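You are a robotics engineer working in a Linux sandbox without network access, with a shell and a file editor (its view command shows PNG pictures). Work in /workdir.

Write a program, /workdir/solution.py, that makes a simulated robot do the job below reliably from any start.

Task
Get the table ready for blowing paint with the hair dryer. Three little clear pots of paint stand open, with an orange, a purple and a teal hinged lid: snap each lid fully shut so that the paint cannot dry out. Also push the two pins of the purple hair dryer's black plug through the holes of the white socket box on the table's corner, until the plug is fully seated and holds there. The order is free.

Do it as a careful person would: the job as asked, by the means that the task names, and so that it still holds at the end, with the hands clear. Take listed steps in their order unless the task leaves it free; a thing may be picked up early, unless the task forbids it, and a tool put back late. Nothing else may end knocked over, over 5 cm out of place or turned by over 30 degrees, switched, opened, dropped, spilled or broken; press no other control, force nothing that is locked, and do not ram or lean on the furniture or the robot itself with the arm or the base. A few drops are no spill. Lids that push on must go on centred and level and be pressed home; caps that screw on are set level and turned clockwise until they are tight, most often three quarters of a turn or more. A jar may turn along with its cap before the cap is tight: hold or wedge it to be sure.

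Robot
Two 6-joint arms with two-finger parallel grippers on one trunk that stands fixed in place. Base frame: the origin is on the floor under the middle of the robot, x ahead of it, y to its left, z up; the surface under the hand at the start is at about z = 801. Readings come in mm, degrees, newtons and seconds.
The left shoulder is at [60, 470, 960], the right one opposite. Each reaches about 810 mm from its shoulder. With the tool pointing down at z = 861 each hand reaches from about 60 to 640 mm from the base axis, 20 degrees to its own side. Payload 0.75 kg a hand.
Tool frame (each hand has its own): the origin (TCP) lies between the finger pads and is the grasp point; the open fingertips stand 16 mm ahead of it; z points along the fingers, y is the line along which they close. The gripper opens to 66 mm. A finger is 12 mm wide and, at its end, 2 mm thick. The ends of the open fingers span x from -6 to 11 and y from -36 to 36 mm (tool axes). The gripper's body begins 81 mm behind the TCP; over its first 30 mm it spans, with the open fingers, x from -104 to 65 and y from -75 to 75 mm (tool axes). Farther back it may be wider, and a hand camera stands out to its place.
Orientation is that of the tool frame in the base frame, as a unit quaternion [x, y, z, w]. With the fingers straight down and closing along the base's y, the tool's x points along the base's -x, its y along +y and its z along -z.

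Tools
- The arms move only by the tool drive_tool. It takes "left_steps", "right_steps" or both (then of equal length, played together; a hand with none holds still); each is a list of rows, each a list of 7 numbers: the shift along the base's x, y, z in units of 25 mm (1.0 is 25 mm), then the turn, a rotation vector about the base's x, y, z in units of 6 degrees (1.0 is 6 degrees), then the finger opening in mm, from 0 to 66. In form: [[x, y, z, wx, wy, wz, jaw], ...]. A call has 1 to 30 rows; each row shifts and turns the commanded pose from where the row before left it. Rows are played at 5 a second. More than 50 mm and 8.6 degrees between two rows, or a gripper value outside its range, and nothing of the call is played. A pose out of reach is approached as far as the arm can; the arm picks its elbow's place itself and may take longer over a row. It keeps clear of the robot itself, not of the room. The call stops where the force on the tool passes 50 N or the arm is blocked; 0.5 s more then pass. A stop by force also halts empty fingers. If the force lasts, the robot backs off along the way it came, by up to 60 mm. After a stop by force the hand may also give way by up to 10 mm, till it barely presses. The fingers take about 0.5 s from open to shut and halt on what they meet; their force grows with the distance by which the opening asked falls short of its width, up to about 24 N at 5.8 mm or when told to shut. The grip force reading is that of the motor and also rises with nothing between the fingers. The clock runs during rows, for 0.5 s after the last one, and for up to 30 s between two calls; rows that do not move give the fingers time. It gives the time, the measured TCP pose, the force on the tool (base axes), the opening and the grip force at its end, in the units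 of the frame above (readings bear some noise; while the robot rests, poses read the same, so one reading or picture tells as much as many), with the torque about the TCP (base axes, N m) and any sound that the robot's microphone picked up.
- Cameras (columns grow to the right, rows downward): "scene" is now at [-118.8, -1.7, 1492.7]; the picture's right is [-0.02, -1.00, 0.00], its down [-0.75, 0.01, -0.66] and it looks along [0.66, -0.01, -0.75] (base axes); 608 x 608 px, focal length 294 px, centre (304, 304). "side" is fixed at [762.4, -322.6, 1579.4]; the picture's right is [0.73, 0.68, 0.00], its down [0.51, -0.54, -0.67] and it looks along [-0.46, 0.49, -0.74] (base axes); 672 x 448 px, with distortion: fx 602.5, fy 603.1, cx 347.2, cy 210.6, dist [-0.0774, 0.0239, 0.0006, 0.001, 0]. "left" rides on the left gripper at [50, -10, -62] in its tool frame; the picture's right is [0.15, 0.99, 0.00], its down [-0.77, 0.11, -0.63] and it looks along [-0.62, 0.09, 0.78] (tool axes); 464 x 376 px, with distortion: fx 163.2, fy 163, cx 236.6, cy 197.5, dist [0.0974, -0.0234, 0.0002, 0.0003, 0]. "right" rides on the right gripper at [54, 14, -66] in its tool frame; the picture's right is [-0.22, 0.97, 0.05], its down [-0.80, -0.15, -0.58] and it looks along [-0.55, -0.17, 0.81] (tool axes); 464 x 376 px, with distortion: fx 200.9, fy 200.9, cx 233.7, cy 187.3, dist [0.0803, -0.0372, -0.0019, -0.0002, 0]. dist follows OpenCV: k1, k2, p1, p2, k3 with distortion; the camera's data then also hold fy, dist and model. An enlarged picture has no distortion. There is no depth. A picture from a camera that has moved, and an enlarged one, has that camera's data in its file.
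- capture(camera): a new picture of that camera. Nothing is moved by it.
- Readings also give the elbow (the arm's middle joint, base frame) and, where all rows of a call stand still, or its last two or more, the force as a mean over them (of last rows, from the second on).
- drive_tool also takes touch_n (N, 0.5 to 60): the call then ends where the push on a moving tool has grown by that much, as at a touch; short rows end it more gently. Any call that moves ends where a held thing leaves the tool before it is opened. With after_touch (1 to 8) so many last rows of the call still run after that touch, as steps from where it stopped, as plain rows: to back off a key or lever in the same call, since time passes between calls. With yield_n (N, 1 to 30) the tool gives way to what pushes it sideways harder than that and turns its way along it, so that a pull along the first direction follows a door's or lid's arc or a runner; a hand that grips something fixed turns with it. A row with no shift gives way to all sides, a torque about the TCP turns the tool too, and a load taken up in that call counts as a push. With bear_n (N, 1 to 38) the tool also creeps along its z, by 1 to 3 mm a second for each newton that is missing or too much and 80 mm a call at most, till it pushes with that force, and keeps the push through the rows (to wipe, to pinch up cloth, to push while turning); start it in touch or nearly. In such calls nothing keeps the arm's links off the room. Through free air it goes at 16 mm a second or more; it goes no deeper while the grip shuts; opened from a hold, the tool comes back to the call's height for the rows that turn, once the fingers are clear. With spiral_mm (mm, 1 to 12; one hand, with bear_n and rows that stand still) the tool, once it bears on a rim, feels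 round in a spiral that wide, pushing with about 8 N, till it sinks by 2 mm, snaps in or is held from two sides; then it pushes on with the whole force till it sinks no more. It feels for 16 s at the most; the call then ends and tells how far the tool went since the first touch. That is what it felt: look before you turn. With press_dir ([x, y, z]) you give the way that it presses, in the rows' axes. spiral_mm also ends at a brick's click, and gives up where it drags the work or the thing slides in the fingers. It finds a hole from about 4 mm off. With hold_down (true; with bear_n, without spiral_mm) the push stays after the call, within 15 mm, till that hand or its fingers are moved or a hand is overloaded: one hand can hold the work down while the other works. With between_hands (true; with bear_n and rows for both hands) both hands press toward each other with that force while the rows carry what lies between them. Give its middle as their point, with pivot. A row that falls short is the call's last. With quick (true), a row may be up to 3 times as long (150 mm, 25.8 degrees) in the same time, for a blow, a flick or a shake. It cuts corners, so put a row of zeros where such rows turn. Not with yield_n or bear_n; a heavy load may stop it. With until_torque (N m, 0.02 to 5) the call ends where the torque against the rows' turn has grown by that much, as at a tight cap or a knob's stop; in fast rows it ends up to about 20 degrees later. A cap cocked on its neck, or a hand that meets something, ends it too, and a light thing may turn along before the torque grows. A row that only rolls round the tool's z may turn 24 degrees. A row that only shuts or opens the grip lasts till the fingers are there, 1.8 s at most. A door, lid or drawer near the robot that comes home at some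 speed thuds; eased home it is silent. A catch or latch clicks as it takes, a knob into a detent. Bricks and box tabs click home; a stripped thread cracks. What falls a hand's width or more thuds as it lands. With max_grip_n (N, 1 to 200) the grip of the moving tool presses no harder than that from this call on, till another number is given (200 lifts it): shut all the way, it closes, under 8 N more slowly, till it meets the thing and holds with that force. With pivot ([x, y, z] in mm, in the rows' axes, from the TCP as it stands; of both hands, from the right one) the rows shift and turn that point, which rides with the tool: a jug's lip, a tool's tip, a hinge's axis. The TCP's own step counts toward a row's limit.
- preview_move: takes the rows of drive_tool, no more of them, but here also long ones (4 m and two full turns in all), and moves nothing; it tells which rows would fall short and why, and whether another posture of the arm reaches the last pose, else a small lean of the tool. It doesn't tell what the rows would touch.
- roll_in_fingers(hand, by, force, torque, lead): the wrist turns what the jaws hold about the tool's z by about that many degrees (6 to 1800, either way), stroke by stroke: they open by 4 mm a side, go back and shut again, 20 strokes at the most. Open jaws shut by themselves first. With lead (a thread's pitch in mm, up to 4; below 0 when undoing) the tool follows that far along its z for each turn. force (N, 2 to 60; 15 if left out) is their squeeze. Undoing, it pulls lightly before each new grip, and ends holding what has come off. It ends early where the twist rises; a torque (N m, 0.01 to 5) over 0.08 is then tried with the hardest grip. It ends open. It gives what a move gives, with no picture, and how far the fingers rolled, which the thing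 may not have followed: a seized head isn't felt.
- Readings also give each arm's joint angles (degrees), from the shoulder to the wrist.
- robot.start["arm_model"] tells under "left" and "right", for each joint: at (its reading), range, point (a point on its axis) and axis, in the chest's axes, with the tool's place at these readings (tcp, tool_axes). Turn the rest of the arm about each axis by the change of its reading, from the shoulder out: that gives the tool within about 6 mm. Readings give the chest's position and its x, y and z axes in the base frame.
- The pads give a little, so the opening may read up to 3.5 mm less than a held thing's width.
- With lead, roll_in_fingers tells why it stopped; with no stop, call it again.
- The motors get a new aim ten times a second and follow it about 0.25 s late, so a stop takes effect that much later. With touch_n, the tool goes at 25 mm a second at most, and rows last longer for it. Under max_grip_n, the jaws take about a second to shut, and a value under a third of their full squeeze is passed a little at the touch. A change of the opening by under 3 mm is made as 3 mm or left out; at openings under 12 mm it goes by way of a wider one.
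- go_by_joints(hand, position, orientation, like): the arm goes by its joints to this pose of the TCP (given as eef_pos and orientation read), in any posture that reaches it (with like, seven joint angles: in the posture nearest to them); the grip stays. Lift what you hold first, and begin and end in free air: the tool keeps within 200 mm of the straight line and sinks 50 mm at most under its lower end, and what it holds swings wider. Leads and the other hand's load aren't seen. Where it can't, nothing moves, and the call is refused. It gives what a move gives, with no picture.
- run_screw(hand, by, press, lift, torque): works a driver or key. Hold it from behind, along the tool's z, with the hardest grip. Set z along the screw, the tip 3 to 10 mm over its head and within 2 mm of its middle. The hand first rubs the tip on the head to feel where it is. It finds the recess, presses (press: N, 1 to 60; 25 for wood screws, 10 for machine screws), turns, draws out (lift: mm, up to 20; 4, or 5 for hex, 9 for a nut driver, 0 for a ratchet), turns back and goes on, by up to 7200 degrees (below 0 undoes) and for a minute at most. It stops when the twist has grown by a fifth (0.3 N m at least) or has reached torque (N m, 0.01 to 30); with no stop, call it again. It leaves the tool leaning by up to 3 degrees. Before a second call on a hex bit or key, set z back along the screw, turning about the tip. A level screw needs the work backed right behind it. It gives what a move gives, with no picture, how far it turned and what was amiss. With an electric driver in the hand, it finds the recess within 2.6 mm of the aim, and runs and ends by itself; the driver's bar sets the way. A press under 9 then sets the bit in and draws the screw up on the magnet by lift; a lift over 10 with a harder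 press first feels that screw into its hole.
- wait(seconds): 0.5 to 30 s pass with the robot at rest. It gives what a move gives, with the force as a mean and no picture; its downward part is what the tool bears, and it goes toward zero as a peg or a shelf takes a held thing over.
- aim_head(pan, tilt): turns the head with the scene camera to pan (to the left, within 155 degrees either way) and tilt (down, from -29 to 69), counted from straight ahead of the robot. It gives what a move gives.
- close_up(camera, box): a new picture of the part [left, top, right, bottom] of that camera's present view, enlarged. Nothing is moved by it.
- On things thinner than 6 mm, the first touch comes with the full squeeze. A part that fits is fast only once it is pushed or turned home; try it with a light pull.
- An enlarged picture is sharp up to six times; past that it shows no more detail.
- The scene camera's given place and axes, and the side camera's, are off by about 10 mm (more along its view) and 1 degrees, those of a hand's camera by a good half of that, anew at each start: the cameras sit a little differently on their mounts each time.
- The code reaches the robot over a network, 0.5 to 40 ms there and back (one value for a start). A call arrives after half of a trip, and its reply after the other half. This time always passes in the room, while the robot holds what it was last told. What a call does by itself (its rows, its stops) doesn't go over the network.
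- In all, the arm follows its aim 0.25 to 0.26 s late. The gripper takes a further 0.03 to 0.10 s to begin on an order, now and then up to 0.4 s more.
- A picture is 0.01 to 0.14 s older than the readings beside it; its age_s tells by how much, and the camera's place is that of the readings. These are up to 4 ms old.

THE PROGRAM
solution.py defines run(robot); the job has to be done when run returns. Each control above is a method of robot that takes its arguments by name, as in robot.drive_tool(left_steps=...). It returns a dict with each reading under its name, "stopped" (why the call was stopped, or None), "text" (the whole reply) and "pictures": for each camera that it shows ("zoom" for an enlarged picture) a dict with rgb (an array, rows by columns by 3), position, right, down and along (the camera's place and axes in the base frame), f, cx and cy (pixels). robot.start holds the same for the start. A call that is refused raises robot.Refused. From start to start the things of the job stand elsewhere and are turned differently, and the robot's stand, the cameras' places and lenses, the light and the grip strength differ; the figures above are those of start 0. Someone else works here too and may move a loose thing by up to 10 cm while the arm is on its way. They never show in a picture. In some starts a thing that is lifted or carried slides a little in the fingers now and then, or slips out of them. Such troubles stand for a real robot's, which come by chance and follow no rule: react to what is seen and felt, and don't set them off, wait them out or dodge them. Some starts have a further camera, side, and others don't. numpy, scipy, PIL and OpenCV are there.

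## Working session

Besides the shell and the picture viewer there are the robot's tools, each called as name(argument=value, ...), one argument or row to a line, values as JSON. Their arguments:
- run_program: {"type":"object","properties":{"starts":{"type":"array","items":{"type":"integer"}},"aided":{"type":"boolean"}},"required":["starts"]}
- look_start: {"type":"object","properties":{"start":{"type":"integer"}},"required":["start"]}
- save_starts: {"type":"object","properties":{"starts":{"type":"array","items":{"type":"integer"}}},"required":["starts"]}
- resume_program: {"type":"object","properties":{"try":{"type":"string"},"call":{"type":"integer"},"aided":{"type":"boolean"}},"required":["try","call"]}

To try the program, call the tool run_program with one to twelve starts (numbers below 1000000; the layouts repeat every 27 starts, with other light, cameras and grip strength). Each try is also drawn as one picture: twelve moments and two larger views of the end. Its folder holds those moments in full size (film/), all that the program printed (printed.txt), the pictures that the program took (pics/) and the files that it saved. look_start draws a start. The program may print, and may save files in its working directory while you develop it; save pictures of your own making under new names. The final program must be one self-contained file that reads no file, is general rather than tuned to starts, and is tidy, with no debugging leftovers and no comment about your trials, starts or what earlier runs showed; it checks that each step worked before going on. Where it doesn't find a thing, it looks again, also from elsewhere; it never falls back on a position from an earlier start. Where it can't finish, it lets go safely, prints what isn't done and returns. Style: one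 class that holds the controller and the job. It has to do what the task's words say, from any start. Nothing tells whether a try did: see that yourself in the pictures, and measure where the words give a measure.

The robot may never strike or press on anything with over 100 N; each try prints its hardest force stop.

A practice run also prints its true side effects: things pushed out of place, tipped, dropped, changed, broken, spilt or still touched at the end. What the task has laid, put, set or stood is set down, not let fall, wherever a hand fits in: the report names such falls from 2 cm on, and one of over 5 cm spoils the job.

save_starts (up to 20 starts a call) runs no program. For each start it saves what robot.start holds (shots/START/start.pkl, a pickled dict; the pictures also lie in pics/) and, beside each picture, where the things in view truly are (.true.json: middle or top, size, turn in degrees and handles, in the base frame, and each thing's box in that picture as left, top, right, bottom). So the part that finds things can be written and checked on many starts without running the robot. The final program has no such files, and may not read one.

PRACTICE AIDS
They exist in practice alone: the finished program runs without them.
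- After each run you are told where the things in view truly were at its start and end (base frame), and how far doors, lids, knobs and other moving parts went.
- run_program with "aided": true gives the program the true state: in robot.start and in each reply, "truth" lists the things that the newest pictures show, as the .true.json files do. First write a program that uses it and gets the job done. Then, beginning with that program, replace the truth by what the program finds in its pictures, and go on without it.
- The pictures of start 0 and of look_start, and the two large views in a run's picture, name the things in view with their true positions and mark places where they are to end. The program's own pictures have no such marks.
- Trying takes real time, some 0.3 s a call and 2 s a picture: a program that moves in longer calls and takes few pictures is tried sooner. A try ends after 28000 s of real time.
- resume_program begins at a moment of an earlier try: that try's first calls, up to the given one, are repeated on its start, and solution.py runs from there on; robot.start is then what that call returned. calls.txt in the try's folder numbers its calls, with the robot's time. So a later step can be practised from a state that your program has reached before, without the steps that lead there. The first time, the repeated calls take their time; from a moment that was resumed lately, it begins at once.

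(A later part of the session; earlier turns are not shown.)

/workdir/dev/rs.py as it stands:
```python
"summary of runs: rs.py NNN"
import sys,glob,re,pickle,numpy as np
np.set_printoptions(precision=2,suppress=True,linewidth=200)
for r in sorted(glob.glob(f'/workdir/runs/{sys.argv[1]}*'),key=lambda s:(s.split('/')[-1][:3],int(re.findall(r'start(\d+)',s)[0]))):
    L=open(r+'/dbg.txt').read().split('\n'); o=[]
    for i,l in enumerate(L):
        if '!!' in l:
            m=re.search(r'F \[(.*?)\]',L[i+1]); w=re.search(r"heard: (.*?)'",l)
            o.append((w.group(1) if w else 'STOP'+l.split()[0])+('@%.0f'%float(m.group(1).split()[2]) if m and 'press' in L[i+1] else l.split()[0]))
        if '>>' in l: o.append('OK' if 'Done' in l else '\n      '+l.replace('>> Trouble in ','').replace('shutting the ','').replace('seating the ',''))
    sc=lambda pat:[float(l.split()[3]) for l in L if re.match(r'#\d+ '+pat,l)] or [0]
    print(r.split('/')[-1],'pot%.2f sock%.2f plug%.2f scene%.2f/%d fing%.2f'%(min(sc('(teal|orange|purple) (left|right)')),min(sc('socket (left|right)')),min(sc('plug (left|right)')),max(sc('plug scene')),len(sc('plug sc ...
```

```bash
cd /workdir && sed -n 300,368p dev/p4_job.py; cat dev/p3_arm.py; cat dev/p2_find.py
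```

```text
    def spot_pot(self, camera, wide, colour):
        def examine(point):
            view, guesses = self.look(camera, point, 110), []
            for angle in (0, 20, 40, 60, 75, 90, 100, 110, 125):
                lid = apply(lid_pose(shift(z=POT_HEIGHT), angle), [30, 0, 0])
                there = on_level(view, project(view, point), self.table + lid[2])
                guesses += [(pose @ shift(*[0, 0, POT_HEIGHT] - lid), angle)
                            for pose in upright([there], range(0, 360, 10))]
            return find_pot(view, colour, guesses, 30, self.table, distant=True)

        low, high, palest = LID_HUES[colour]
        masks = [coloured(wide, (low, high, factor * palest)) for factor in (2, 1)]
        return self.spot(wide, masks, 65, (60, 6000), examine)

    def lookouts(self, point):
        """Yields cameras that overlook the point: the fixed ones, then a hand's from three sides."""
        for camera in ("scene", "side"):
            if camera in self.lenses:
                self.withdraw()
                yield camera
        hand = self.nearest_hand(point)
        for x, y in ((0, 0), (60, 130), (60, -130)):
            above = [point[0] + x, point[1] + y, self.table + TRAVEL_HEIGHT]
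            self.travel(hand, tip_at(above, DOWN), TRAVEL_HEIGHT)
            yield hand

    def candidates(self, known, spot):
        """Yields the find that is known, if any, then what one lookout after the other shows."""
        if known:
            yield known
        for y in (200, -200):
            point = np.array([450, y, self.table])
            for camera in self.lookouts(point):
                found = spot(camera, self.look(camera, point, 280))
                if found:
                    yield found

    # ------------------------------------------------------------ the lids

    def see_pot(self, hand, colour, radius):
        """Measures a pot and its lid's angle; within a wide radius it may also have been turned."""
        pot, angles = self.pots[colour], (0, 8, 16, 28, 44, 60, 75, 90, 105)
        view = self.look(hand, apply(pot.pose, [-10, 0, 10]), 50 + radius)
        guesses = list(product(poses_near(view, pot.pose, radius), [*angles, *pot.extra]))
        if radius > 30:
            guesses += product(upright([pot.pose[:3, 3]], range(0, 360, 12)), angles[::2])
        found = find_pot(view, colour, guesses, radius, self.table)
        if found.score < (0.68 if norm((found.pose - pot.pose)[:3, 3]) > radius else 0.55):
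            raise RuntimeError("the pot is not seen where it was")
        self.note_sighting(hand, pot, found, POT_HEIGHT)

    def inspect_pot(self, hand, colour, height, radius):
        """Looks at a pot from one place after the other, but not edge-on at its lid."""
        pot = self.pots[colour]
        yaw, lid = self.plan_yaw(hand, pot), lid_pose(pot.pose, *pot.extra)
        for back, aside in ((0.8, 0), (0.3, 20), (0.9, -25)):
            tool = facing(pot.pose, back * height, height, yaw + aside)
            if abs(unit((inv(lid) @ tool @ self.mounts[hand])[:3, 3])[2]) > 0.15:
                self.travel(hand, tool, POT_HEIGHT + height)
                self.grip(hand, OPEN)
                with suppress(RuntimeError):
                    return self.see_pot(hand, colour, radius)
        raise RuntimeError("the pot is not seen where it was")

    def seek_pot(self, colour):
        """Looks down on one likely place after the other; returns the hand that has seen the pot."""
        for pot in self.candidates(self.pots.get(colour), partial(self.spot_pot, colour=colour)):
            self.pots[colour], hand = pot, self.nearest_hand(pot.pose[:3, 3])


# ---------------------------------------------------------------- arms

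HANDS = ("left", "right")
DOWN = turn(y=180)
OPEN = 66

# Joints: waist, shoulder, elbow, forearm roll, wrist pitch, wrist roll.
JOINT_LOW = np.array([-170, -30, 28, -150, 12, -173])
JOINT_HIGH = np.array([170, 79, 160, 150, 123, 173])
JOINT_PLAY = np.array([0.25, 1.1, 0.5, 0.05, 0.3, 0.25])    # the lead that friction asks for
JOINT_GIVE = np.array([1.0, 0.24, 0.25, 3.0, 1.4, 3.0])     # the lead for each N m
JOINT_DOUBT = np.array([1.0, 1.0, 1.5, 2.5, 3.0, 3.0])      # how far a reading may be off
SHOULDER_ONLY = np.eye(6)[1]

# Points on the underside of the gripper's body and of its camera.
BODY_POINTS = np.array([*product(np.linspace(-104, 65, 9), np.linspace(-75, 75, 9), [-81]),
                        *product([40, 65], [-25, 0, 25], [-54])])


def describe_arm(start, hand):
    model = start["arm_model"][hand]
    shoulder, elbow, wrist = np.array(model["point"])[[1, 3, 5]]
    return SimpleNamespace(
        shoulder=start["chest position"] + shoulder @ start["chest axes"],
        links=norm(np.diff([shoulder, elbow, wrist, model["tcp"]], axis=0), axis=1),
        play=JOINT_PLAY,        # for each joint: the lead of its aim at which it begins to move,
        slack=np.zeros(6),      # how much of that is taken up, from -1 to 1,
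        offsets=np.zeros(6),    # and its true angle less its reading
        aim=None,               # the commanded pose, while the tool may be held off it
        jaw=OPEN, sightings=[])


def forward(arm, q):
    upper, fore, hand = arm.links
    return (shift(*arm.shoulder) @ turn(z=q[0]) @ turn(y=q[1]) @ shift(z=upper) @ turn(y=q[2])
            @ shift(z=fore) @ turn(z=q[3]) @ turn(y=q[4]) @ turn(z=q[5]) @ shift(z=hand))


def inverse(arm, tool):
    upper, fore, hand = arm.links
    wrist = apply(tool, [0, 0, -hand]) - arm.shoulder
    bend = np.arccos(np.clip((wrist @ wrist - upper ** 2 - fore ** 2) / (2 * upper * fore), -1, 1))
    lean = (np.arctan2(norm(wrist[:2]), wrist[2])
            - np.arctan2(fore * np.sin(bend), upper + fore * np.cos(bend)))
    waist, lean, bend = heading(wrist), np.degrees(lean), np.degrees(bend)
    rest = inv(turn(z=waist) @ turn(y=lean + bend)) @ tool
    return np.array([waist, lean, bend,
                     heading(rest[:2, 2]), tilt(rest), heading(rest[2, :2] * [-1, 1])])


def overreach(arm, tool):
    """By how many degrees the joints would have to leave their ranges for this pose."""
    joints = inverse(arm, tool) - arm.offsets
    return abs(joints - joints.clip(JOINT_LOW, JOINT_HIGH)).sum()


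def tip_at(point, orientation):
    """The pose of the tool whose shut fingertips are at the point."""
    return placed(orientation, point) @ shift(*-FINGERTIP)


def facing(pose, back, up, yaw):
    """The pose of a tool that points down, with its fingertips short of a thing and above it."""
    return tip_at(pose[:3, 3] + apply(turn(z=yaw), [-back, 0, up]), turn(z=yaw) @ DOWN)


def over_pot(pose, x, z, yaw):
    """The pose of a tool that points down, with its fingertips at (x, z) in a pot's axes."""
    return tip_at(apply(levelled(pose), [x, 0, z]), turn(z=yaw) @ DOWN)


def eased(arm, tool):
    """The pose, leaning outwards about the fingertips as far as the arm needs to reach it."""
    tip = apply(tool, FINGERTIP)
    axis = unit(np.cross(tip - arm.shoulder, [0, 0, 1]))
    for lean in range(0, 60, 2):
        leaning = tip_at(tip, turn(*lean * axis) @ tool)
        _, shoulder, elbow, _, pitch, _ = inverse(arm, leaning) - arm.offsets
        if shoulder <= JOINT_HIGH[1] and elbow >= JOINT_LOW[2] and pitch <= JOINT_HIGH[4]:
            break
    return leaning


def straight_path(arm, start, end, step):
    """Joint angles, row by row, that take the tool along a straight line."""
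    first, last = forward(arm, start)[:3, 3], forward(arm, end)[:3, 3]
    count = int(max(norm(last - first) / step, abs(end - start).max() / 6)) + 1
    return [inverse(arm, placed(forward(arm, joints), point)) for joints, point
            in zip(np.linspace(start, end, count + 1)[1:], np.linspace(first, last, count + 1)[1:])]


def lead_for_push(arm, joints, newtons):
    """How far each joint's aim must lead it for the fingertips to push straight down."""
    heights = np.array([apply(forward(arm, joints + arm.offsets + step), FINGERTIP)[2]
                        for step in np.eye(7, 6)])
    return JOINT_GIVE * newtons * np.degrees(heights[6] - heights[:6]) / 1000


def aim_for(arm, joints, push=0.0):
    """The pose to command for the arm to stand at these angles and push down so hard."""
    lead = arm.slack * arm.play + lead_for_push(arm, joints, push)
    here, onward = forward(arm, joints), forward(arm, joints + lead / 100)
    return nudged(here, 100 * np.append((onward - here)[:3, 3], turn_between(here, onward)))


def rows_between(start, end, jaw):
    move, twist = end[:3, 3] - start[:3, 3], turn_between(start, end)
    count = int(max(norm(move) / 49, norm(twist) / 8.4)) + 1
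    return [[*(move / 25 / count).tolist(), *(twist / 6 / count).tolist(), float(jaw)]] * count


def still_rows(jaw, count):
    return [[0.0] * 6 + [float(jaw)]] * count


def finger_points(tool, opening):
    return np.concatenate([apply(pose, np.linspace(part.corners[:4], part.corners[4:], 10))
                           for part, pose in finger_parts(tool, opening)]).reshape(-1, 3)


def gap(points, parts):
    """About how far the nearest of the points is from the placed solids."""
    return min(((apply(inv(pose), points) @ part.faces[:, :3].T + part.faces[:, 3]).max(1).min()
                - part.radius for part, pose in parts if part.faces is not None), default=np.inf)


def fit_offsets(arm):
    """The joints' errors that best let things at rest stand level and look still from all sides."""
    def misfit(offsets):
        stays = {}
        for stay, joints, seen, doubt in arm.sightings[-12:]:
            stays.setdefault(stay, []).append((forward(arm, joints + offsets) @ seen, doubt))
        misses = [offsets / JOINT_DOUBT]
        for poses, doubts in (zip(*entries) for entries in stays.values()):
            level = turn(z=heading(poses[0][:3, 0]))
            values = np.array([[*pose[:3, 3], *turn_between(level, pose)] for pose in poses])
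            mean = np.average(values, 0, np.power(doubts, -2)) * [1, 1, 1, 0, 0, 1]
            misses.append(((values - mean) / doubts).ravel())
        return np.concatenate(misses)

    return least_squares(misfit, arm.offsets, loss="soft_l1", f_scale=2).x


# ---------------------------------------------------------------- finding things

# The lids' lowest hue, highest hue and least saturation.
LID_HUES = {"orange": (16, 50, 0.3), "teal": (158, 205, 0.22), "purple": (248, 325, 0.15)}


def ramp(value, zero, one):
    return np.clip((value - zero) / (one - zero), 0, 1).astype(np.float32)


def coloured(view, hues=(0, 360, 0.22), bleached=False):
    """For each pixel, how surely it has a colour within these hues, which glare may have bleached."""
    hue, saturation, value = cv2.split(view.hsv)
    low, high, palest = hues
    half = (high - low) / 2
    glare = bleached * ramp(view.rgb.max(-1), 215, 250)
    return (ramp(abs(wrap(hue - low - half)) - 12 * glare, half + 8, half)
            * ramp(saturation / palest + 0.8 * glare, 0.55, 1) * ramp(saturation * value, 0.02, 0.045))


def white(view, dimmest=0.6):
    _, saturation, value = cv2.split(view.hsv)
    return ramp(saturation, 0.3, 0.2) * ramp(value / np.percentile(value, 99.5), dimmest - 0.25, dimmest)


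def plain_grey(view):
    """For each pixel, how surely it lies on a smooth surface that has no colour and is not white."""
    _, saturation, value = cv2.split(view.hsv)
    grey = view.soft.mean(-1)
    detail = cv2.GaussianBlur(abs(grey - cv2.GaussianBlur(grey, (0, 0), 2.0)), (0, 0), 2.0)
    return (ramp(saturation * value / (value + 0.1), 0.25, 0.15) * ramp(detail, 0.08, 0.03)
            * ramp(value, 1.1, 0.7))


def even_grey(view):
    """Like plain_grey, but favours spots whose brightness varies by no more than the grain."""
    slopes = np.gradient(cv2.GaussianBlur(view.soft.mean(-1), (0, 0), 2.0))
    rough = np.sqrt(cv2.GaussianBlur(slopes[0] ** 2 + slopes[1] ** 2, (0, 0), 3.0))
    even = ramp(cv2.erode(rough, np.ones((13, 13))) / (view.grain + 0.001), 1.1, 0.5)
    return plain_grey(view) * (0.4 + 0.6 * even)


def blobs(view, mask, z):
    """The patches of a mask, each with its points on the level z and its area in mm^2."""
    count, labels = cv2.connectedComponents(mask.astype(np.uint8))
    rows, columns = np.nonzero(labels)
    points, owner = on_level(view, np.stack([columns, rows], 1), z), labels[rows, columns]
    patches = []
    for label in range(1, count):
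        own = points[owner == label]
        middle = own.mean(0)
        patches.append(SimpleNamespace(points=own, middle=middle,
                                       area=len(own) / pixels_per_mm(view, middle) ** 2))
    return patches


def upright(points, yaws):
    return [shift(*point) @ turn(z=yaw) for point in points for yaw in yaws]


def along_sight(view, point, steps):
    """The point, moved away from the camera by each of the steps."""
    return [point + step * unit(point - view.eye) for step in steps]


def poses_near(view, pose, radius):
    """The pose, a little nearer and farther and a little turned."""
    steps = np.linspace(-0.6, 0.6, 5 if radius > 20 else 3) * radius
    return [placed(turn(z=yaw) @ pose, point)
            for point in along_sight(view, pose[:3, 3], steps) for yaw in (-6, 0, 6)]


def find_fingers(view, opening):
    """Fits the fingertips in a view whose pose is given in tool axes."""
    value = view.hsv[..., 2]
    dark = ramp(value / np.percentile(value, 90), 0.9, 0.6)
    guesses = [(shift(*point),) for point in along_sight(view, np.zeros(3), range(-15, 16, 3))]
    return locate(view, lambda tool: finger_parts(tool, opening, FINGER_ENDS), dark, guesses, 18,
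                  [6, 6, 6, 0.5, 0.5, 0.5])


def holes_shown(view, socket):
    """For each of the socket's holes, how much darker it is than the plate all round it."""
    def grey(radius, x):
        return sample(view.soft, project(view, apply(socket, ring(radius, x)))).mean(-1)

    return [np.percentile(grey(4.8, x), 10) - np.median(grey(1.2, x)) for x in (-9.5, 9.5)]


def cord_area(view, socket):
    """How many mm^2 of the plate, where the plug is to sit and beside it, something dark covers."""
    grid = np.array([(x, y, 0) for x, y in product(range(-32, 33, 2), range(-20, 21, 2))
                     if np.hypot(abs(x) - 9.5, y) > 5])
    pixels = shown_pixels(view, apply(socket, grid), 3.0)
    grey = sample(view.soft, pixels).mean(-1)[in_frame(view, pixels)] if len(pixels) else []
    return 4 * (grey < np.percentile(grey, 70) - 0.7).sum() if len(grey) else 0


def find_socket(view, poses, radius, lean):
    spread = [10, 10, 10, lean, lean, 8]
    found = locate(view, socket_parts, white(view), [(pose,) for pose in poses], radius, spread)
    crosswise = found.pose @ turn(z=90)
    if min(holes_shown(view, crosswise)) > max(0.15, *holes_shown(view, found.pose)):
        found.pose = fit(view, socket_parts, crosswise, spread).pose
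    return found


def find_pot(view, colour, guesses, radius, table, distant=False):
    """Fits a pot that stands upright at about the table's height."""
    def credible(found):
        return (abs(found.pose[2, 3] - POT_HEIGHT - table) < (42 if distant else 0.75 * radius)
                and tilt(found.pose) < 8 and -6 < found.extra[0] < 133)

    lean = 1 if distant else 3
    return locate(view, pot_parts, coloured(view, LID_HUES[colour], not distant), guesses, radius,
                  [10, 10, 10, lean, lean, 10, 10], credible)


def find_plug(view, poses, radius, distant=False):
    parts_of = partial(distant_plug_parts, view.eye) if distant else plug_parts
    material = even_grey(view) if distant else plain_grey(view)
    return locate(view, parts_of, material, [(pose,) for pose in poses], radius,
                  [8, 8, 8, 5, 5, 10])
```

```bash
cd /workdir && cat dev/p1_vision.py
```

```text
"""Snap the lids of three paint pots shut and push the hair dryer's plug into the table socket.

Lengths are in mm and angles in degrees. A pose is a 4 x 4 matrix in the base frame.

Things are found by fitting the outlines of simple solids to enlarged pictures. The head camera
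gives rough places. All fine work is measured with the working hand's own camera, which is first
calibrated on that hand's fingertips, so that the errors of the arm's readings cancel out.
"""
from contextlib import suppress
from functools import partial
from itertools import product
from types import SimpleNamespace

import cv2
import numpy as np
from numpy.lib.stride_tricks import sliding_window_view
from numpy.linalg import inv, norm
from scipy.ndimage import correlate1d
from scipy.optimize import least_squares
from scipy.spatial import ConvexHull, KDTree
from scipy.spatial.transform import Rotation


# ---------------------------------------------------------------- geometry

def unit(v):
    v = np.asarray(v, float)
    return v / np.maximum(norm(v, axis=-1, keepdims=True), 1e-12)


def shift(x=0.0, y=0.0, z=0.0):
    pose = np.eye(4)
    pose[:3, 3] = x, y, z
    return pose


def turn(x=0.0, y=0.0, z=0.0):
    """The pose that turns by this rotation vector."""
    pose = np.eye(4)
    pose[:3, :3] = cv2.Rodrigues(np.radians([x, y, z]))[0]
    return pose


def placed(pose, point):
    """The same orientation with its origin at the point."""
    return shift(*(point - pose[:3, 3])) @ pose


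def nudged(pose, change):
    """The pose shifted by change[:3] and turned in place by change[3:6], in base axes."""
    return placed(turn(*change[3:6]) @ pose, pose[:3, 3] + change[:3])


def apply(pose, points):
    return np.asarray(points, float) @ pose[:3, :3].T + pose[:3, 3]


def turn_between(start, end):
    return Rotation.from_matrix(end[:3, :3] @ start[:3, :3].T).as_rotvec(degrees=True)


def heading(v):
    return np.degrees(np.arctan2(v[1], v[0]))


def tilt(pose):
    return np.degrees(np.arccos(np.clip(pose[2, 2], -1, 1)))


def levelled(pose):
    return shift(*pose[:3, 3]) @ turn(z=heading(pose[:3, 0]))


def wrap(angle):
    return (angle + 180) % 360 - 180


# ---------------------------------------------------------------- shapes

# How a solid stands out from what is round it: in any way, darker, lighter, or by a dark line.
ANY, DARK, LIGHT, LINE = range(4)


def solid(corners, radius=0.0, look=ANY, opaque=True, telling=False):
    """A convex solid: the hull of the corners, grown by the radius.

    A telling solid is one by whose surface the thing is known.
    """
    corners = np.array(corners, float).reshape(-1, 3)
    faces = np.unique(ConvexHull(corners).equations.round(5), axis=0) if opaque else None
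    return SimpleNamespace(corners=corners, radius=radius, look=look, faces=faces, telling=telling)


def block(xs, ys, zs, radius=0.0, **more):
    spans = [(low + radius, high - radius) for low, high in (xs, ys, zs)]
    return solid(list(product(*spans)), radius, **more)


def ring(radius, x=0.0, z=0.0, count=40):
    a = np.linspace(0, 2 * np.pi, count, endpoint=False)
    return np.stack([x + radius * np.cos(a), radius * np.sin(a), z + 0 * a], 1)


# Socket: origin between the holes, x along them, z up.
SOCKET_HEIGHT = 45
SOCKET_RING = solid(ring(24.8, count=80), look=LINE, opaque=False)
SOCKET_HOLES = [solid(ring(2.6, x), look=DARK, opaque=False) for x in (-9.5, 9.5)]
SOCKET_PLATE = block((-41.6, 41.6), (-41.6, 41.6), (-8, -0.3), 2, look=LIGHT, telling=True)
SOCKET_BOX = block((-44.4, 44.4), (-44.4, 44.4), (-SOCKET_HEIGHT, -5), 4)

# Plug: origin in the middle of its body, x along the pins' row, z up, the cord towards -y.
PLUG_HALF = np.array([18.0, 20.0, 12.0])
PIN_LENGTH = 19
PLUG_BODY = block(*[(-half, half) for half in PLUG_HALF - 0.3], 5.9, telling=True)
PLUG_SHELL = solid(PLUG_BODY.corners, PLUG_BODY.radius)
PLUG_SLEEVE = solid(apply(shift(z=2.4) @ turn(x=90), [ring(5.5, z=z, count=16) for z in (20, 34.5)]))
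PLUG_CORD = solid(apply(turn(x=90), [ring(8, z=20, count=8), ring(22, z=85, count=8)]))
PLUG_PINS = [solid([(x, 0, -12), (x, 0, -29)], 2, opaque=False) for x in (-9.5, 9.5)]

# Pot: origin in the middle of its rim, z up, the hinge towards -x. Lid: origin on the hinge.
POT_HEIGHT = 40
HINGE = shift(-26.7, 0, 1)
POT_RIM = solid(ring(23.5), opaque=False)
POT_PAINT = solid([ring(18.5, z=-39), ring(19.6, z=-27.4)])
LID_DISC = solid([ring(24.9, 26.7, -0.2), ring(24.9, 26.7, 2.4)], telling=True)
LID_TAB = block((50, 59.8), (-7.5, 7.5), (0.4, 2.4), telling=True)

# Finger: tool axes, with y counted outwards from its pad.
FINGERTIP = np.array([3.5, 0.0, 16.0])
FINGERS, FINGER_ENDS = (
    {side: solid([(x + dx * back, side * (y + dy * back), 16 - back) for back in (0, length)
                  for x, dx in ((8.4, 0.22), (-1.35, -0.32))
                  for y, dy in ((0.1, 0.085), (1.5, 0.42))], look=DARK, telling=True)
     for side in (-1, 1)}
    for length in (62, 24))


def socket_parts(pose):
    """The ring counts twice: the plate's and the box's edges are easily taken for each other."""
    return [(part, pose) for part in [SOCKET_PLATE, SOCKET_BOX] + 2 * [SOCKET_RING] + SOCKET_HOLES]


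def plug_parts(pose):
    return [(part, pose) for part in [PLUG_BODY, PLUG_SLEEVE] + PLUG_PINS]


def distant_plug_parts(eye, pose):
    """The plug with the flat middle of that face of it which shows most to the eye."""
    toward = apply(inv(pose), eye) / PLUG_HALF
    axis = abs(toward).argmax()
    corners = np.sign(PLUG_BODY.corners) * (PLUG_HALF - 6)
    corners[:, axis] = np.sign(toward[axis]) * (PLUG_HALF[axis] + 0.3)
    face = solid(corners, 1.0, opaque=False, telling=True)
    return [(part, pose) for part in (face, PLUG_SHELL, PLUG_SLEEVE)]


def lid_pose(pot, angle):
    return pot @ HINGE @ turn(y=-angle)


def pot_parts(pose, angle):
    lid = lid_pose(pose, angle)
    return [(LID_DISC, lid), (LID_TAB, lid), (POT_PAINT, pose), (POT_RIM, pose)]


def finger_parts(tool, opening, fingers=FINGERS):
    return [(part, tool @ shift(y=side * opening / 2)) for side, part in fingers.items()]


def lowest(parts):
    return min(apply(pose, part.corners)[:, 2].min() - part.radius for part, pose in parts)


def rim_of(part, eye, spacing):
    """Points along the outline that a solid shows to the eye, and the outline's direction there."""
    rays = part.corners - eye
    ahead = unit(rays.mean(0))
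    across = unit(np.cross(ahead, np.eye(3)[np.argmin(abs(ahead))]))
    flat = rays @ np.stack([across, np.cross(ahead, across)], 1) / (rays @ ahead)[:, None]
    hull = part.corners[cv2.convexHull(flat.astype(np.float32), returnPoints=False).ravel()]
    if part.radius:
        after = unit(np.cross(np.roll(hull, -1, 0) - hull, hull - eye))
        before = np.roll(after, 1, 0)
        bulge = unit(before + after + np.cross(after - before, unit(hull - eye)))
        arcs = unit(np.stack([before, before + bulge, bulge, bulge + after, after], 1))
        hull = (hull[:, None] + part.radius * arcs).reshape(-1, 3)
    sides = np.roll(hull, -1, 0) - hull
    lengths = norm(np.cross(sides, unit(hull - eye)), axis=1)
    ends = np.cumsum(lengths)
    count = max(12, int(ends[-1] / spacing))
    along = (np.arange(count) + 0.5) * ends[-1] / count
    i = np.searchsorted(ends, along)
    return hull[i] + sides[i] * (1 - (ends[i] - along) / lengths[i])[:, None], unit(sides[i])


def hidden_by(part, pose, eye, points, margin=0.0):
    """Tells for each point whether the solid, grown by the margin, lies between it and the eye."""
    back = inv(pose)
    normals, offsets = part.faces[:, :3], part.faces[:, 3] - part.radius - margin
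    start, end = apply(back, eye) @ normals.T + offsets, apply(back, points) @ normals.T + offsets
    crossing = start / np.where(start == end, 1e-9, start - end)
    enter = np.where(start >= end, crossing, 0).max(1).clip(0)
    leave = np.where(start < end, crossing, 1).min(1).clip(None, 1)
    return enter < leave


# ---------------------------------------------------------------- pictures

def camera_pose(picture):
    pose = shift(*picture["position"])
    axes = np.stack([picture[name] for name in ("right", "down", "along")], 1)
    pose[:3, :3] = Rotation.from_matrix(axes).as_matrix()
    return pose


def colour_cast(rgb):
    """The camera's tint, taken as half of the picture's, since the room has a tint of its own."""
    pixels = cv2.blur(rgb, (5, 5))[::4, ::4].reshape(-1, 3).astype(np.float32) + 1
    pixels = pixels[pixels.max(1) <= np.percentile(pixels.max(1), 70)]
    return np.sqrt(np.median(pixels / pixels.mean(1, keepdims=True), 0))


def make_view(picture, pose, cast=1.0, blockers=()):
    """An enlarged picture with its camera's pose and the solids that may stand in its way."""
    rgb = picture["rgb"]
    smooth = cv2.GaussianBlur(rgb.astype(np.float32), (0, 0), 1.0)
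    soft = np.log(smooth + 25)
    grain = np.median(abs(np.diff(soft[::3], 2, axis=1)))
    hsv = cv2.cvtColor(smooth / cast / 255, cv2.COLOR_RGB2HSV)
    return SimpleNamespace(rgb=rgb, hsv=hsv, soft=soft, grain=grain,
                           faint=np.hypot(0.015, 4 * grain), f=picture["f"],
                           centre=np.array([picture["cx"], picture["cy"]]) - 0.5,
                           pose=pose, eye=pose[:3, 3], blockers=list(blockers))


def project(view, points):
    local = (np.asarray(points, float) - view.eye) @ view.pose[:3, :3]
    return view.centre + view.f * local[..., :2] / np.maximum(local[..., 2:], 1.0)


def sight(view, pixels):
    """The rays through pixels, one unit deep."""
    flat = (np.asarray(pixels, float) - view.centre) / view.f
    return flat @ view.pose[:3, :2].T + view.pose[:3, 2]


def on_level(view, pixels, z):
    rays = sight(view, pixels)
    return view.eye + rays * (z - view.eye[2]) / rays[..., 2:]


def pixels_per_mm(view, point):
    return view.f / ((point - view.eye) @ view.pose[:3, 2])


def in_frame(view, pixels):
    return ((pixels > 3) & (pixels < np.array(view.rgb.shape[1::-1]) - 4)).all(-1)


def sample(image, pixels):
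    grid = pixels.reshape(len(pixels), -1, 2).astype(np.float32)
    values = cv2.remap(image, grid, None, cv2.INTER_LINEAR, borderMode=cv2.BORDER_REPLICATE)
    return values.reshape(pixels.shape[:-1] + image.shape[2:])


def outline(view, parts, spacing=1.5):
    """The unhidden outline points of placed solids, with their pixels and outward normals."""
    columns = []
    for index, (part, pose) in enumerate(parts):
        local, way = rim_of(part, apply(inv(pose), view.eye), spacing)
        columns.append((local, apply(pose, local), apply(pose, local + 0.1 * way),
                        np.full(len(local), index), np.full(len(local), part.look)))
    local, points, onward, owner, look = map(np.concatenate, zip(*columns))
    shown = np.ones(len(points), bool)
    for index, (part, pose) in enumerate(parts):
        if part.faces is not None:
            shown &= (owner == index) | ~hidden_by(part, pose, view.eye, points, 0.2)
    for part, pose in view.blockers:
        shown &= ~hidden_by(part, pose, view.eye, points, 0.8)
    pixels = project(view, points)
    normals = unit(project(view, onward) - pixels)[:, ::-1] * [1, -1]
    return SimpleNamespace(local=local[shown], pixels=pixels[shown], normals=normals[shown],
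                           owner=owner[shown], look=look[shown])


def sharpness_filters(across, along=0):
    """An odd and an even filter that answer to steps and thin lines, but not to smooth shading."""
    bell = np.exp(-0.5 * (across / 1.9) ** 2 - 0.5 * (along / 3) ** 2)
    odd, even = bell * np.sin(0.9 * across), bell * np.cos(0.9 * across)
    odd -= across * bell * (odd * across).sum() / (bell * across ** 2).sum()
    even -= bell * even.sum() / bell.sum()
    return 6.4 * odd / bell.sum(), 3.1 * even / bell.sum()


def edges_near(view, line, reach):
    """For each outline point, the offsets along its normal of the best edges and their strength."""
    steps = np.arange(-reach - 6, reach + 7.0)
    pixels = line.pixels[:, None] + steps[:, None] * line.normals[:, None]
    sideways = line.normals[:, None, ::-1] * [1, -1]
    colour = np.mean([sample(view.soft, pixels + k * sideways) for k in np.linspace(-4, 4, 6)], 0)
    grey = colour.mean(-1)
    slope = correlate1d(grey, [-0.5, 0, 0.5], 1)
    kernels = sharpness_filters(np.arange(-5, 6.0))
    sharp = np.sqrt(sum(correlate1d(colour, kernel, 1) ** 2 for kernel in kernels).mean(-1))
    response = np.choose(line.look[:, None],
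                         [sharp, slope, -slope, correlate1d(grey, [0.5, 0, -1, 0, 0.5], 1)])
    a, b, c = response[:, 5:-7], response[:, 6:-6], response[:, 7:-5]
    peaks = np.where((b > a) & (b >= c) & in_frame(view, pixels[:, 6:-6]), b.clip(0), 0)
    offsets = steps[6:-6] + (0.5 * (a - c) / np.minimum(a + c - 2 * b, -1e-9)).clip(-1, 1)
    best = np.argsort(-peaks, 1)[:, :5]
    power = np.take_along_axis(peaks, best, 1) ** 2
    return np.take_along_axis(offsets, best, 1), power / (power + view.faint ** 2)


def fit(view, parts_of, guess, spread, extra=(), reach_mm=3.0):
    """Moves a model until its outline lies on the picture's edges.

    parts_of(pose, *extra) gives the model's solids. spread tells how far the guess may be off:
    three shifts, three turns, then the extra values. The score is the share of the unhidden
    outline that lies on an edge.
    """
    def parts_at(change):
        return parts_of(nudged(guess, change), *(np.array(extra) + change[6:]))

    change, prior = np.zeros(len(spread)), np.diag(1 / np.square(spread, dtype=float))
    score, certainty = 0.0, prior
    widest = np.clip(reach_mm * pixels_per_mm(view, guess[:3, 3]), 5, 30)
    for reach in np.geomspace(widest, 3, 4).round():
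        line = outline(view, parts_at(change))
        count = in_frame(view, line.pixels).sum()
        if count < 12:
            score = 0.0
            break
        slopes = []
        for step in np.eye(len(change)):
            poses = np.array([pose for _, pose in parts_at(change + 0.02 * step)])[line.owner]
            moved = np.einsum("nij,nj->ni", poses[:, :3, :3], line.local) + poses[:, :3, 3]
            slopes.append(((project(view, moved) - line.pixels) * line.normals).sum(1) / 0.02)
        slopes = np.stack(slopes, 1)
        offsets, strength = edges_near(view, line, reach)
        step = np.zeros(len(change))
        for width in np.geomspace(reach / 2, max(reach / 6, 1.0), 8):
            misses = offsets - (slopes @ step)[:, None]
            belief = strength * np.exp(-0.5 * (misses / width) ** 2)
            total = belief.sum(1)
            weighted = slopes.T * total / (total + 0.2) / (2 * width) ** 2
            miss = (belief * misses).sum(1) / (total + 1e-12)
            certainty = weighted @ slopes + prior
            step += np.linalg.solve(certainty, weighted @ miss - prior @ (change + step))
        change += step
        score = belief.max(1).sum() / max(count, 0.7 * len(line.pixels), 30)
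    return SimpleNamespace(pose=nudged(guess, change), extra=np.array(extra) + change[6:],
                           score=score, doubt=np.sqrt(np.diag(inv(certainty))))


def edge_maps(view, cell):
    """For 12 directions, how sharp an edge runs through or beside each cell of the picture."""
    xs, ys = np.meshgrid(np.arange(-7, 8), np.arange(-7, 8))
    grey, maps = view.soft.mean(-1), []
    for angle in np.arange(12) * np.pi / 12:
        c, s = np.cos(angle), np.sin(angle)
        kernels = sharpness_filters(xs * c + ys * s, ys * c - xs * s)
        maps.append(sum(cv2.filter2D(grey, -1, kernel) ** 2 for kernel in kernels))
    maps = np.array(maps)
    strongest = maps.max(0) + 1e-12
    maps = (maps / strongest) ** 2 * strongest / (strongest + view.faint ** 2)
    disc = cv2.getStructuringElement(cv2.MORPH_ELLIPSE, (cell | 1, cell | 1))
    return np.array([cv2.GaussianBlur(cv2.dilate(m, disc), (0, 0), 0.5 * cell)[::cell, ::cell]
                     for m in maps.astype(np.float32)])


def shown_pixels(view, points, margin):
    """The pixels of those points that nothing hides."""
    for blocker, place in view.blockers:
        points = points[~hidden_by(blocker, place, view.eye, points, margin)]
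    return project(view, points)


def inner_pixels(view, parts):
    """Pixels spread over the unhidden inside of the telling solids."""
    points = []
    for part, pose in parts:
        if part.telling:
            middle = part.corners.mean(0)
            rim = rim_of(part, apply(inv(pose), view.eye), 6.0)[0] - middle
            points.append(apply(pose, middle + np.concatenate([0.45 * rim[::2], 0.8 * rim])))
    return shown_pixels(view, np.concatenate(points), 0.8)


def search(view, parts_of, maps, cell, guesses, radius):
    """Slides each guess, a pose and its extra values, across the picture by up to the radius.

    Returns the moved guesses, first those with most edges under their outline and most of the
    right surface inside it.
    """
    span = int(radius * pixels_per_mm(view, guesses[0][0][:3, 3]).clip(0.1, 20) / cell) + 1
    size = 2 * span + 1
    windows = sliding_window_view(np.pad(maps, ((0, 0), (size, size), (size, size))),
                                  (size, size), (1, 2))

    def total(layer, pixels):
        cells = np.round(pixels / cell).astype(int) + size - span
        cells = cells.clip(0, np.array(windows.shape[2:0:-1]) - 1)
        return windows[layer, cells[:, 1], cells[:, 0]].sum(0)

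    ranked = []
    for pose, *extra in guesses:
        parts = parts_of(pose, *extra)
        line, inside = outline(view, parts, 3.0), inner_pixels(view, parts)
        if len(line.pixels) < 12 or len(inside) < 5:
            continue
        ways = np.round(heading(line.normals.T) / 15).astype(int) % 12
        votes = total(ways, line.pixels) / (len(ways) + 8) * total(12, inside) / len(inside)
        row, column = np.unravel_index(votes.argmax(), votes.shape)
        pixel = project(view, pose[:3, 3]) + cell * (np.array([column, row]) - span)
        point = view.eye + sight(view, pixel) * view.f / pixels_per_mm(view, pose[:3, 3])
        ranked.append((votes.max(), (placed(pose, point), *extra)))
    return [guess for _, guess in sorted(ranked, key=lambda entry: -entry[0])]


def locate(view, parts_of, surface, guesses, radius, spread, credible=lambda found: True):
    """Fits the likeliest guesses, then guesses scattered round the best fits while that helps.

    surface tells for each pixel how well it matches the thing's surface.
    """
    scale = np.median([pixels_per_mm(view, guess[0][:3, 3]) for guess in guesses])
    cell = round(np.clip(1.3 * scale, 2, 12))
    maps = np.concatenate([edge_maps(view, cell), surface[None, ::cell, ::cell]])
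    fits, scatter = [], np.random.default_rng(0)
    for _ in range(4):
        before = best_of(fits).score
        for pose, *extra in search(view, parts_of, maps, cell, guesses, radius)[:14]:
            found = fit(view, parts_of, pose, spread, extra)
            inside = inner_pixels(view, parts_of(found.pose, *found.extra))
            if len(inside) >= 5 and credible(found):
                found.score *= (sample(surface, inside) * in_frame(view, inside)).mean()
                fits.append(found)
        if best_of(fits).score < before + 0.03 or not 0.2 < best_of(fits).score < 0.75:
            break
        guesses = [(nudged(found.pose, change), *(found.extra + change[6:]))
                   for found in sorted(fits, key=lambda found: -found.score)[:6]
                   for change in scatter.normal(0, spread, (25, len(spread))) * 0.7]
        radius = min(radius, 12)
    return best_of(fits)


def best_of(fits):
    return max(fits, key=lambda found: found.score, default=SimpleNamespace(score=0.0, pose=np.eye(4)))
```

```bash
cd /workdir && python dev/rs.py 020; grep -h -B8 -A3 '!! drive_tool [^N]' runs/020_start*/dbg.txt | cut -c1-170 | head -70
```

```text
020_start20 pot0.77 sock0.64 plug0.77 scene0.73/5 fing0.68 ins [6.9, 14.2, 18.7, 19.6, 19.4] click@15 OK click@12 OK click@8 OK snap#126 OK
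020_start22 pot0.72 sock0.59 plug0.69 scene0.60/1 fing0.67 ins [9.7, 15.2, 19.0, 19.3, 19.1] click@15 OK click@22 OK click@20 OK snap#134 OK
020_start25 pot0.68 sock0.61 plug0.71 scene0.55/3 fing0.68 ins [6.8, 14.5, 19.0, 18.9, 19.1] click@18 OK click@8 OK click@9 OK snap#132 OK
020_start26 pot0.67 sock0.70 plug0.71 scene0.66/1 fing0.69 ins [6.2, 13.3, 17.7, 17.9, 17.7] click@16 OK click#57 OK click@23 OK snap#128 OK
020_start31 pot0.65 sock0.67 plug0.69 scene0.65/1 fing0.57 ins [8.6, 12.4, 14.0, 19.5, 19.4] click@17 OK click@18 OK click@16 OK snap#123 OK
020_start32 pot0.66 sock0.70 plug0.72 scene0.73/1 fing0.69 ins [7.4, 15.4, 20.1, 22.9, 22.9] click@31 OK STOP#60#60 click#72 OK click#97 OK snap#142 OK
020_start41 pot0.63 sock0.57 plug0.68 scene0.72/1 fing0.69 ins [7.3, 13.0, 15.4, 17.4, 17.8] click@20 OK click@18 OK click@31 OK snap#131 OK
020_start43 pot0.76 sock0.82 plug0.72 scene0.74/1 fing0.65 ins [7.4, 14.0, 15.8, 19.1, 18.9] click@27 OK click#65 OK click#89 OK snap#139 OK
#38 orange left 0.82 [505.1  85.  864.5] yaw -42.9 tilt 1.3 [90.7] ERR [ 6.1  6.8 15.5] [-1.  -0.8  1.6] 90.7 0.9s
#41 orange left 0.79 [505.8  85.  858.6] yaw -43.0 tilt 0.7 [91.1] ERR [6.8 6.8 9.6] [-0.6 -0.4  1.6] 90.7 0.6s
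#47 orange left 0.74 [504.7  85.9 859.3] yaw -44.2 tilt 1.3 [12.9] ERR [ 5.7  7.6 10.3] [-1.   0.9  0.4] 14.1 1.0s
#52    press push 4 miss [-1.6  1.1 -6.9] F [-13.2  11.   -0.4] lean 9  
#53    press push 4 miss [-0.9  0.2 -0.4] F [ 11.3 -10.   11.3] lean 9  
#54    press push 13 miss [-0.9  0.3  0.4] F [ 17.1 -13.8  20.7] lean 9  
#55    press push 22 miss [-1.3  0.7  1.1] F [-18.2  14.8  19.1] lean 9  
#56    press push 30 miss [-1.6  0.8  0.7] F [ 0.  -0.7 32.8] lean 9  
#57    !! drive_tool stopped in row 2 (left hand): the force on the tool passed its limit at 54 N (the readings are from after the stop); the commanded pose is now the me
#60 orange left 0.81 [504.6  90.7 860.2] yaw -44.3 tilt 2.6 [0.7] ERR [ 5.5  8.4 11.2] [0.1 2.6 0.3] -0.0 0.5s
#60 >> Done: shutting the orange lid.
#63 purple left 0.75 [528.7 191.8 861.4] yaw -43.6 tilt 0.5 [97.] ERR [ 4.5  8.4 12.4] [ 0.1 -0.5  0.6] 96.5 1.3s
--
#40 teal left 0.84 [416.2 193.7 839.1] yaw -55.4 tilt 3.2 [1.5] ERR [ 3.3 -7.5  4.1] [-0.7  3.1  3.2] -0.0 0.6s
#40 >> Done: shutting the teal lid.
#43 orange left 0.78 [471.  116.2 846.6] yaw -3.3 tilt 0.8 [91.8] ERR [-1.5 -4.9 11.6] [-0.6  0.6  3. ] 89.9 1.0s
#46 orange left 0.83 [475.7 114.9 840.6] yaw -2.9 tilt 1.7 [88.9] ERR [ 3.1 -6.1  5.6] [-0.8 -1.5  3.4] 89.9 0.6s
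#52 orange left 0.81 [471.1 116.4 835. ] yaw -4.9 tilt 1.0 [9.4] ERR [-1.5 -4.6  0. ] [-0.9 -0.4  1.5] 10.5 0.6s
#57    press push 4 miss [-0.6 -0.3 -1.6] F [-10.1   8.3   2. ] lean 0  
#58    press push 4 miss [-1.  -0.1 -0.8] F [-3.6  3.   3.9] lean 0  
#59    press push 13 miss [ 0.   0.9 -2.5] F [ 5.3 -3.4 19.8] lean 0  
#60    !! drive_tool stopped in row 2 (left hand): the force on the tool passed its limit at 50 N (the readings are from after the stop); the commanded pose is now the me
#63 orange left 0.78 [473.2 118.  833.6] yaw -4.6 tilt 2.4 [4.5] ERR [-2.4 -3.3 -1.4] [-1.   2.2  1.2] 3.9 0.6s
#67    press push 4 miss [-1.2  0.8 -5.8] F [-4.6  3.8  3.9] lean 1  
#68    press push 4 miss [0.8 0.3 0. ] F [ 9.2 -6.7 11.9] lean 0  
#69    press push 13 miss [1.  0.7 0.5] F [12.8 -9.7 25.3] lean 0  
#70    press push 22 miss [0.6 1.  0.9] F [-3.4  2.4 27.6] lean 0  
#71    press push 30 miss [0.  1.4 0.6] F [-4.6  3.5 34.6] lean 0  
#72    !! drive_tool stopped in row 2 (left hand): the force on the tool passed its limit at 70 N (the readings are from after the stop); the commanded pose is now the me
#75 orange left 0.79 [475.3 119.4 834.7] yaw -4.5 tilt 2.4 [0.9] ERR [-0.3 -2.9 -0.3] [-0.7  2.3  1.3] -0.0 0.6s
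#75 >> Done: shutting the orange lid.
#78 purple left 0.85 [612.4 162.7 841.9] yaw 5.6 tilt 0.4 [109.] ERR [ 2.8 -4.7  6.9] [-0.2  0.4  0.5] 107.4 1.0s
#81 purple left 0.81 [612.4 162.7 839.4] yaw 6.2 tilt 0.8 [107.8] ERR [ 2.8 -4.7  4.4] [-0.2 -0.8  1.1] 107.4 0.6s
#87 purple left 0.84 [610.6 162.8 839.2] yaw 5.0 tilt 1.6 [10.4] ERR [ 1.  -5.4  4.2] [-1.   1.2  0.4] 9.9 0.5s
#92    press push 4 miss [-2.9  1.1 -6.4] F [ 1.8 -0.5  4.5] lean 19  
#93    press push 4 miss [-1.   0.6  0.4] F [ 3.4 -0.7 12.1] lean 20  
#94    press push 13 miss [-2.   1.2  0. ] F [-2.2  1.1 17.9] lean 19  
#95    press push 22 miss [-2.2  1.6  0.5] F [16.9 -7.6 29.6] lean 19  
#96    press push 30 miss [-3.5  2.4  0.8] F [-9.1  5.2 32.3] lean 19  
#97    !! drive_tool stopped in row 2 (left hand): the force on the tool passed its limit at 55 N (the readings are from after the stop); the commanded pose is now the me
#101 purple left 0.83 [608.2 165.8 842.4] yaw 3.0 tilt 2.2 [1.2] ERR [ 1.5 -4.8  7.4] [-1.5  1.7 -0.4] -0.0 0.5s
#101 >> Done: shutting the purple lid.
#105 socket right 0.70 [ 379.8 -263.2  843.8] yaw 93.1 tilt 0.7 [] ERR [-0.2  6.8  3.8] [0.1 0.7 2.1] 0 1.1s
--
#37 >> Done: shutting the teal lid.
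#41 orange left 0.78 [524.3 136.1 860.2] yaw -16.7 tilt 0.7 [96.1] ERR [11.9  5.1 15.2] [-0.4  0.5  0.9] 94.2 0.9s
#46 orange left 0.88 [525.8 136.8 859.3] yaw -16.4 tilt 1.2 [94.3] ERR [13.3  5.9 14.3] [-0.4 -1.1  1.1] 94.2 0.5s
#53 orange left 0.82 [523.7 137.4 858.1] yaw -17.2 tilt 1.0 [13.5] ERR [11.2  6.4 13.1] [-0.6  0.7  0.3] 12.5 0.6s
#61    press push 4 miss [-1.   0.7 -6.3] F [ 5.4 -4.4  6. ] lean 3  
#62    press push 4 miss [ 0.9 -0.   0.1] F [13.4 -8.8 13.5] lean 4  
#63    press push 13 miss [0.9 0.2 0.7] F [ 19.  -14.1  21.8] lean 4  
#64    press push 22 miss [0.8 0.4 1.1] F [-19.2  12.5  21.4] lean 4  
#65    !! drive_tool stopped in row 2 (left hand): the force on the tool passed its limit at 50 N (the readings are from after the stop); the commanded pose is now the me
#68 orange left 0.83 [524.5 137.1 859. ] yaw -17.0 tilt 2.0 [1.1] ERR [13.   6.1 14. ] [-0.3  2.   0.4] -0.0 0.6s
#68 >> Done: shutting the orange lid.
#70 purple left 0.76 [636.6 199.1 867.3] yaw -24.9 tilt 1.1 [108.1] ERR [10.5  8.6 22.3] [ 0.  -1.1  0.6] 107.9 1.0s
#73 purple left 0.82 [637.1 198.  862.4] yaw -25.1 tilt 0.5 [108.4] ERR [11.   7.5 17.4] [ 0.1 -0.5  0.4] 107.9 0.6s
#79 purple left 0.80 [638.5 197.3 859.2] yaw -25.3 tilt 0.7 [21.] ERR [12.4  6.8 14.2] [0.5 0.5 0.2] 19.5 0.6s
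#84    press push 4 miss [-1.4  0.7 -5. ] F [-10.2   5.2   3.1] lean 23  
#85    press push 4 miss [-0.2 -0.2  0.7] F [11.3 -6.5 11.8] lean 24  
#86    press push 13 miss [-1.2  1.   0.5] F [ 23.4 -11.1  21.7] lean 24  
#87    press push 22 miss [-1.6  1.3  1.1] F [22.3 -9.6 27.5] lean 23  
#88    press push 30 miss [-4.1  2.   0.9] F [-18.8   8.   30.6] lean 23  
#89    !! drive_tool stopped in row 2 (left hand): the force on the tool passed its limit at 59 N (the readings are from after the stop); the commanded pose is now the me
#93 purple left 0.82 [634.6 199.  860. ] yaw -25.2 tilt 1.7 [1.] ERR [12.5  7.4 15. ] [0.1 1.7 0.1] -0.0 0.6s
#93 >> Done: shutting the purple lid.
#97 socket right 0.84 [ 378.8 -246.   854.8] yaw 88.9 tilt 2.1 [] ERR [-3.2 10.   4.8] [1.6 1.3 0.9] 0 0.5s
```

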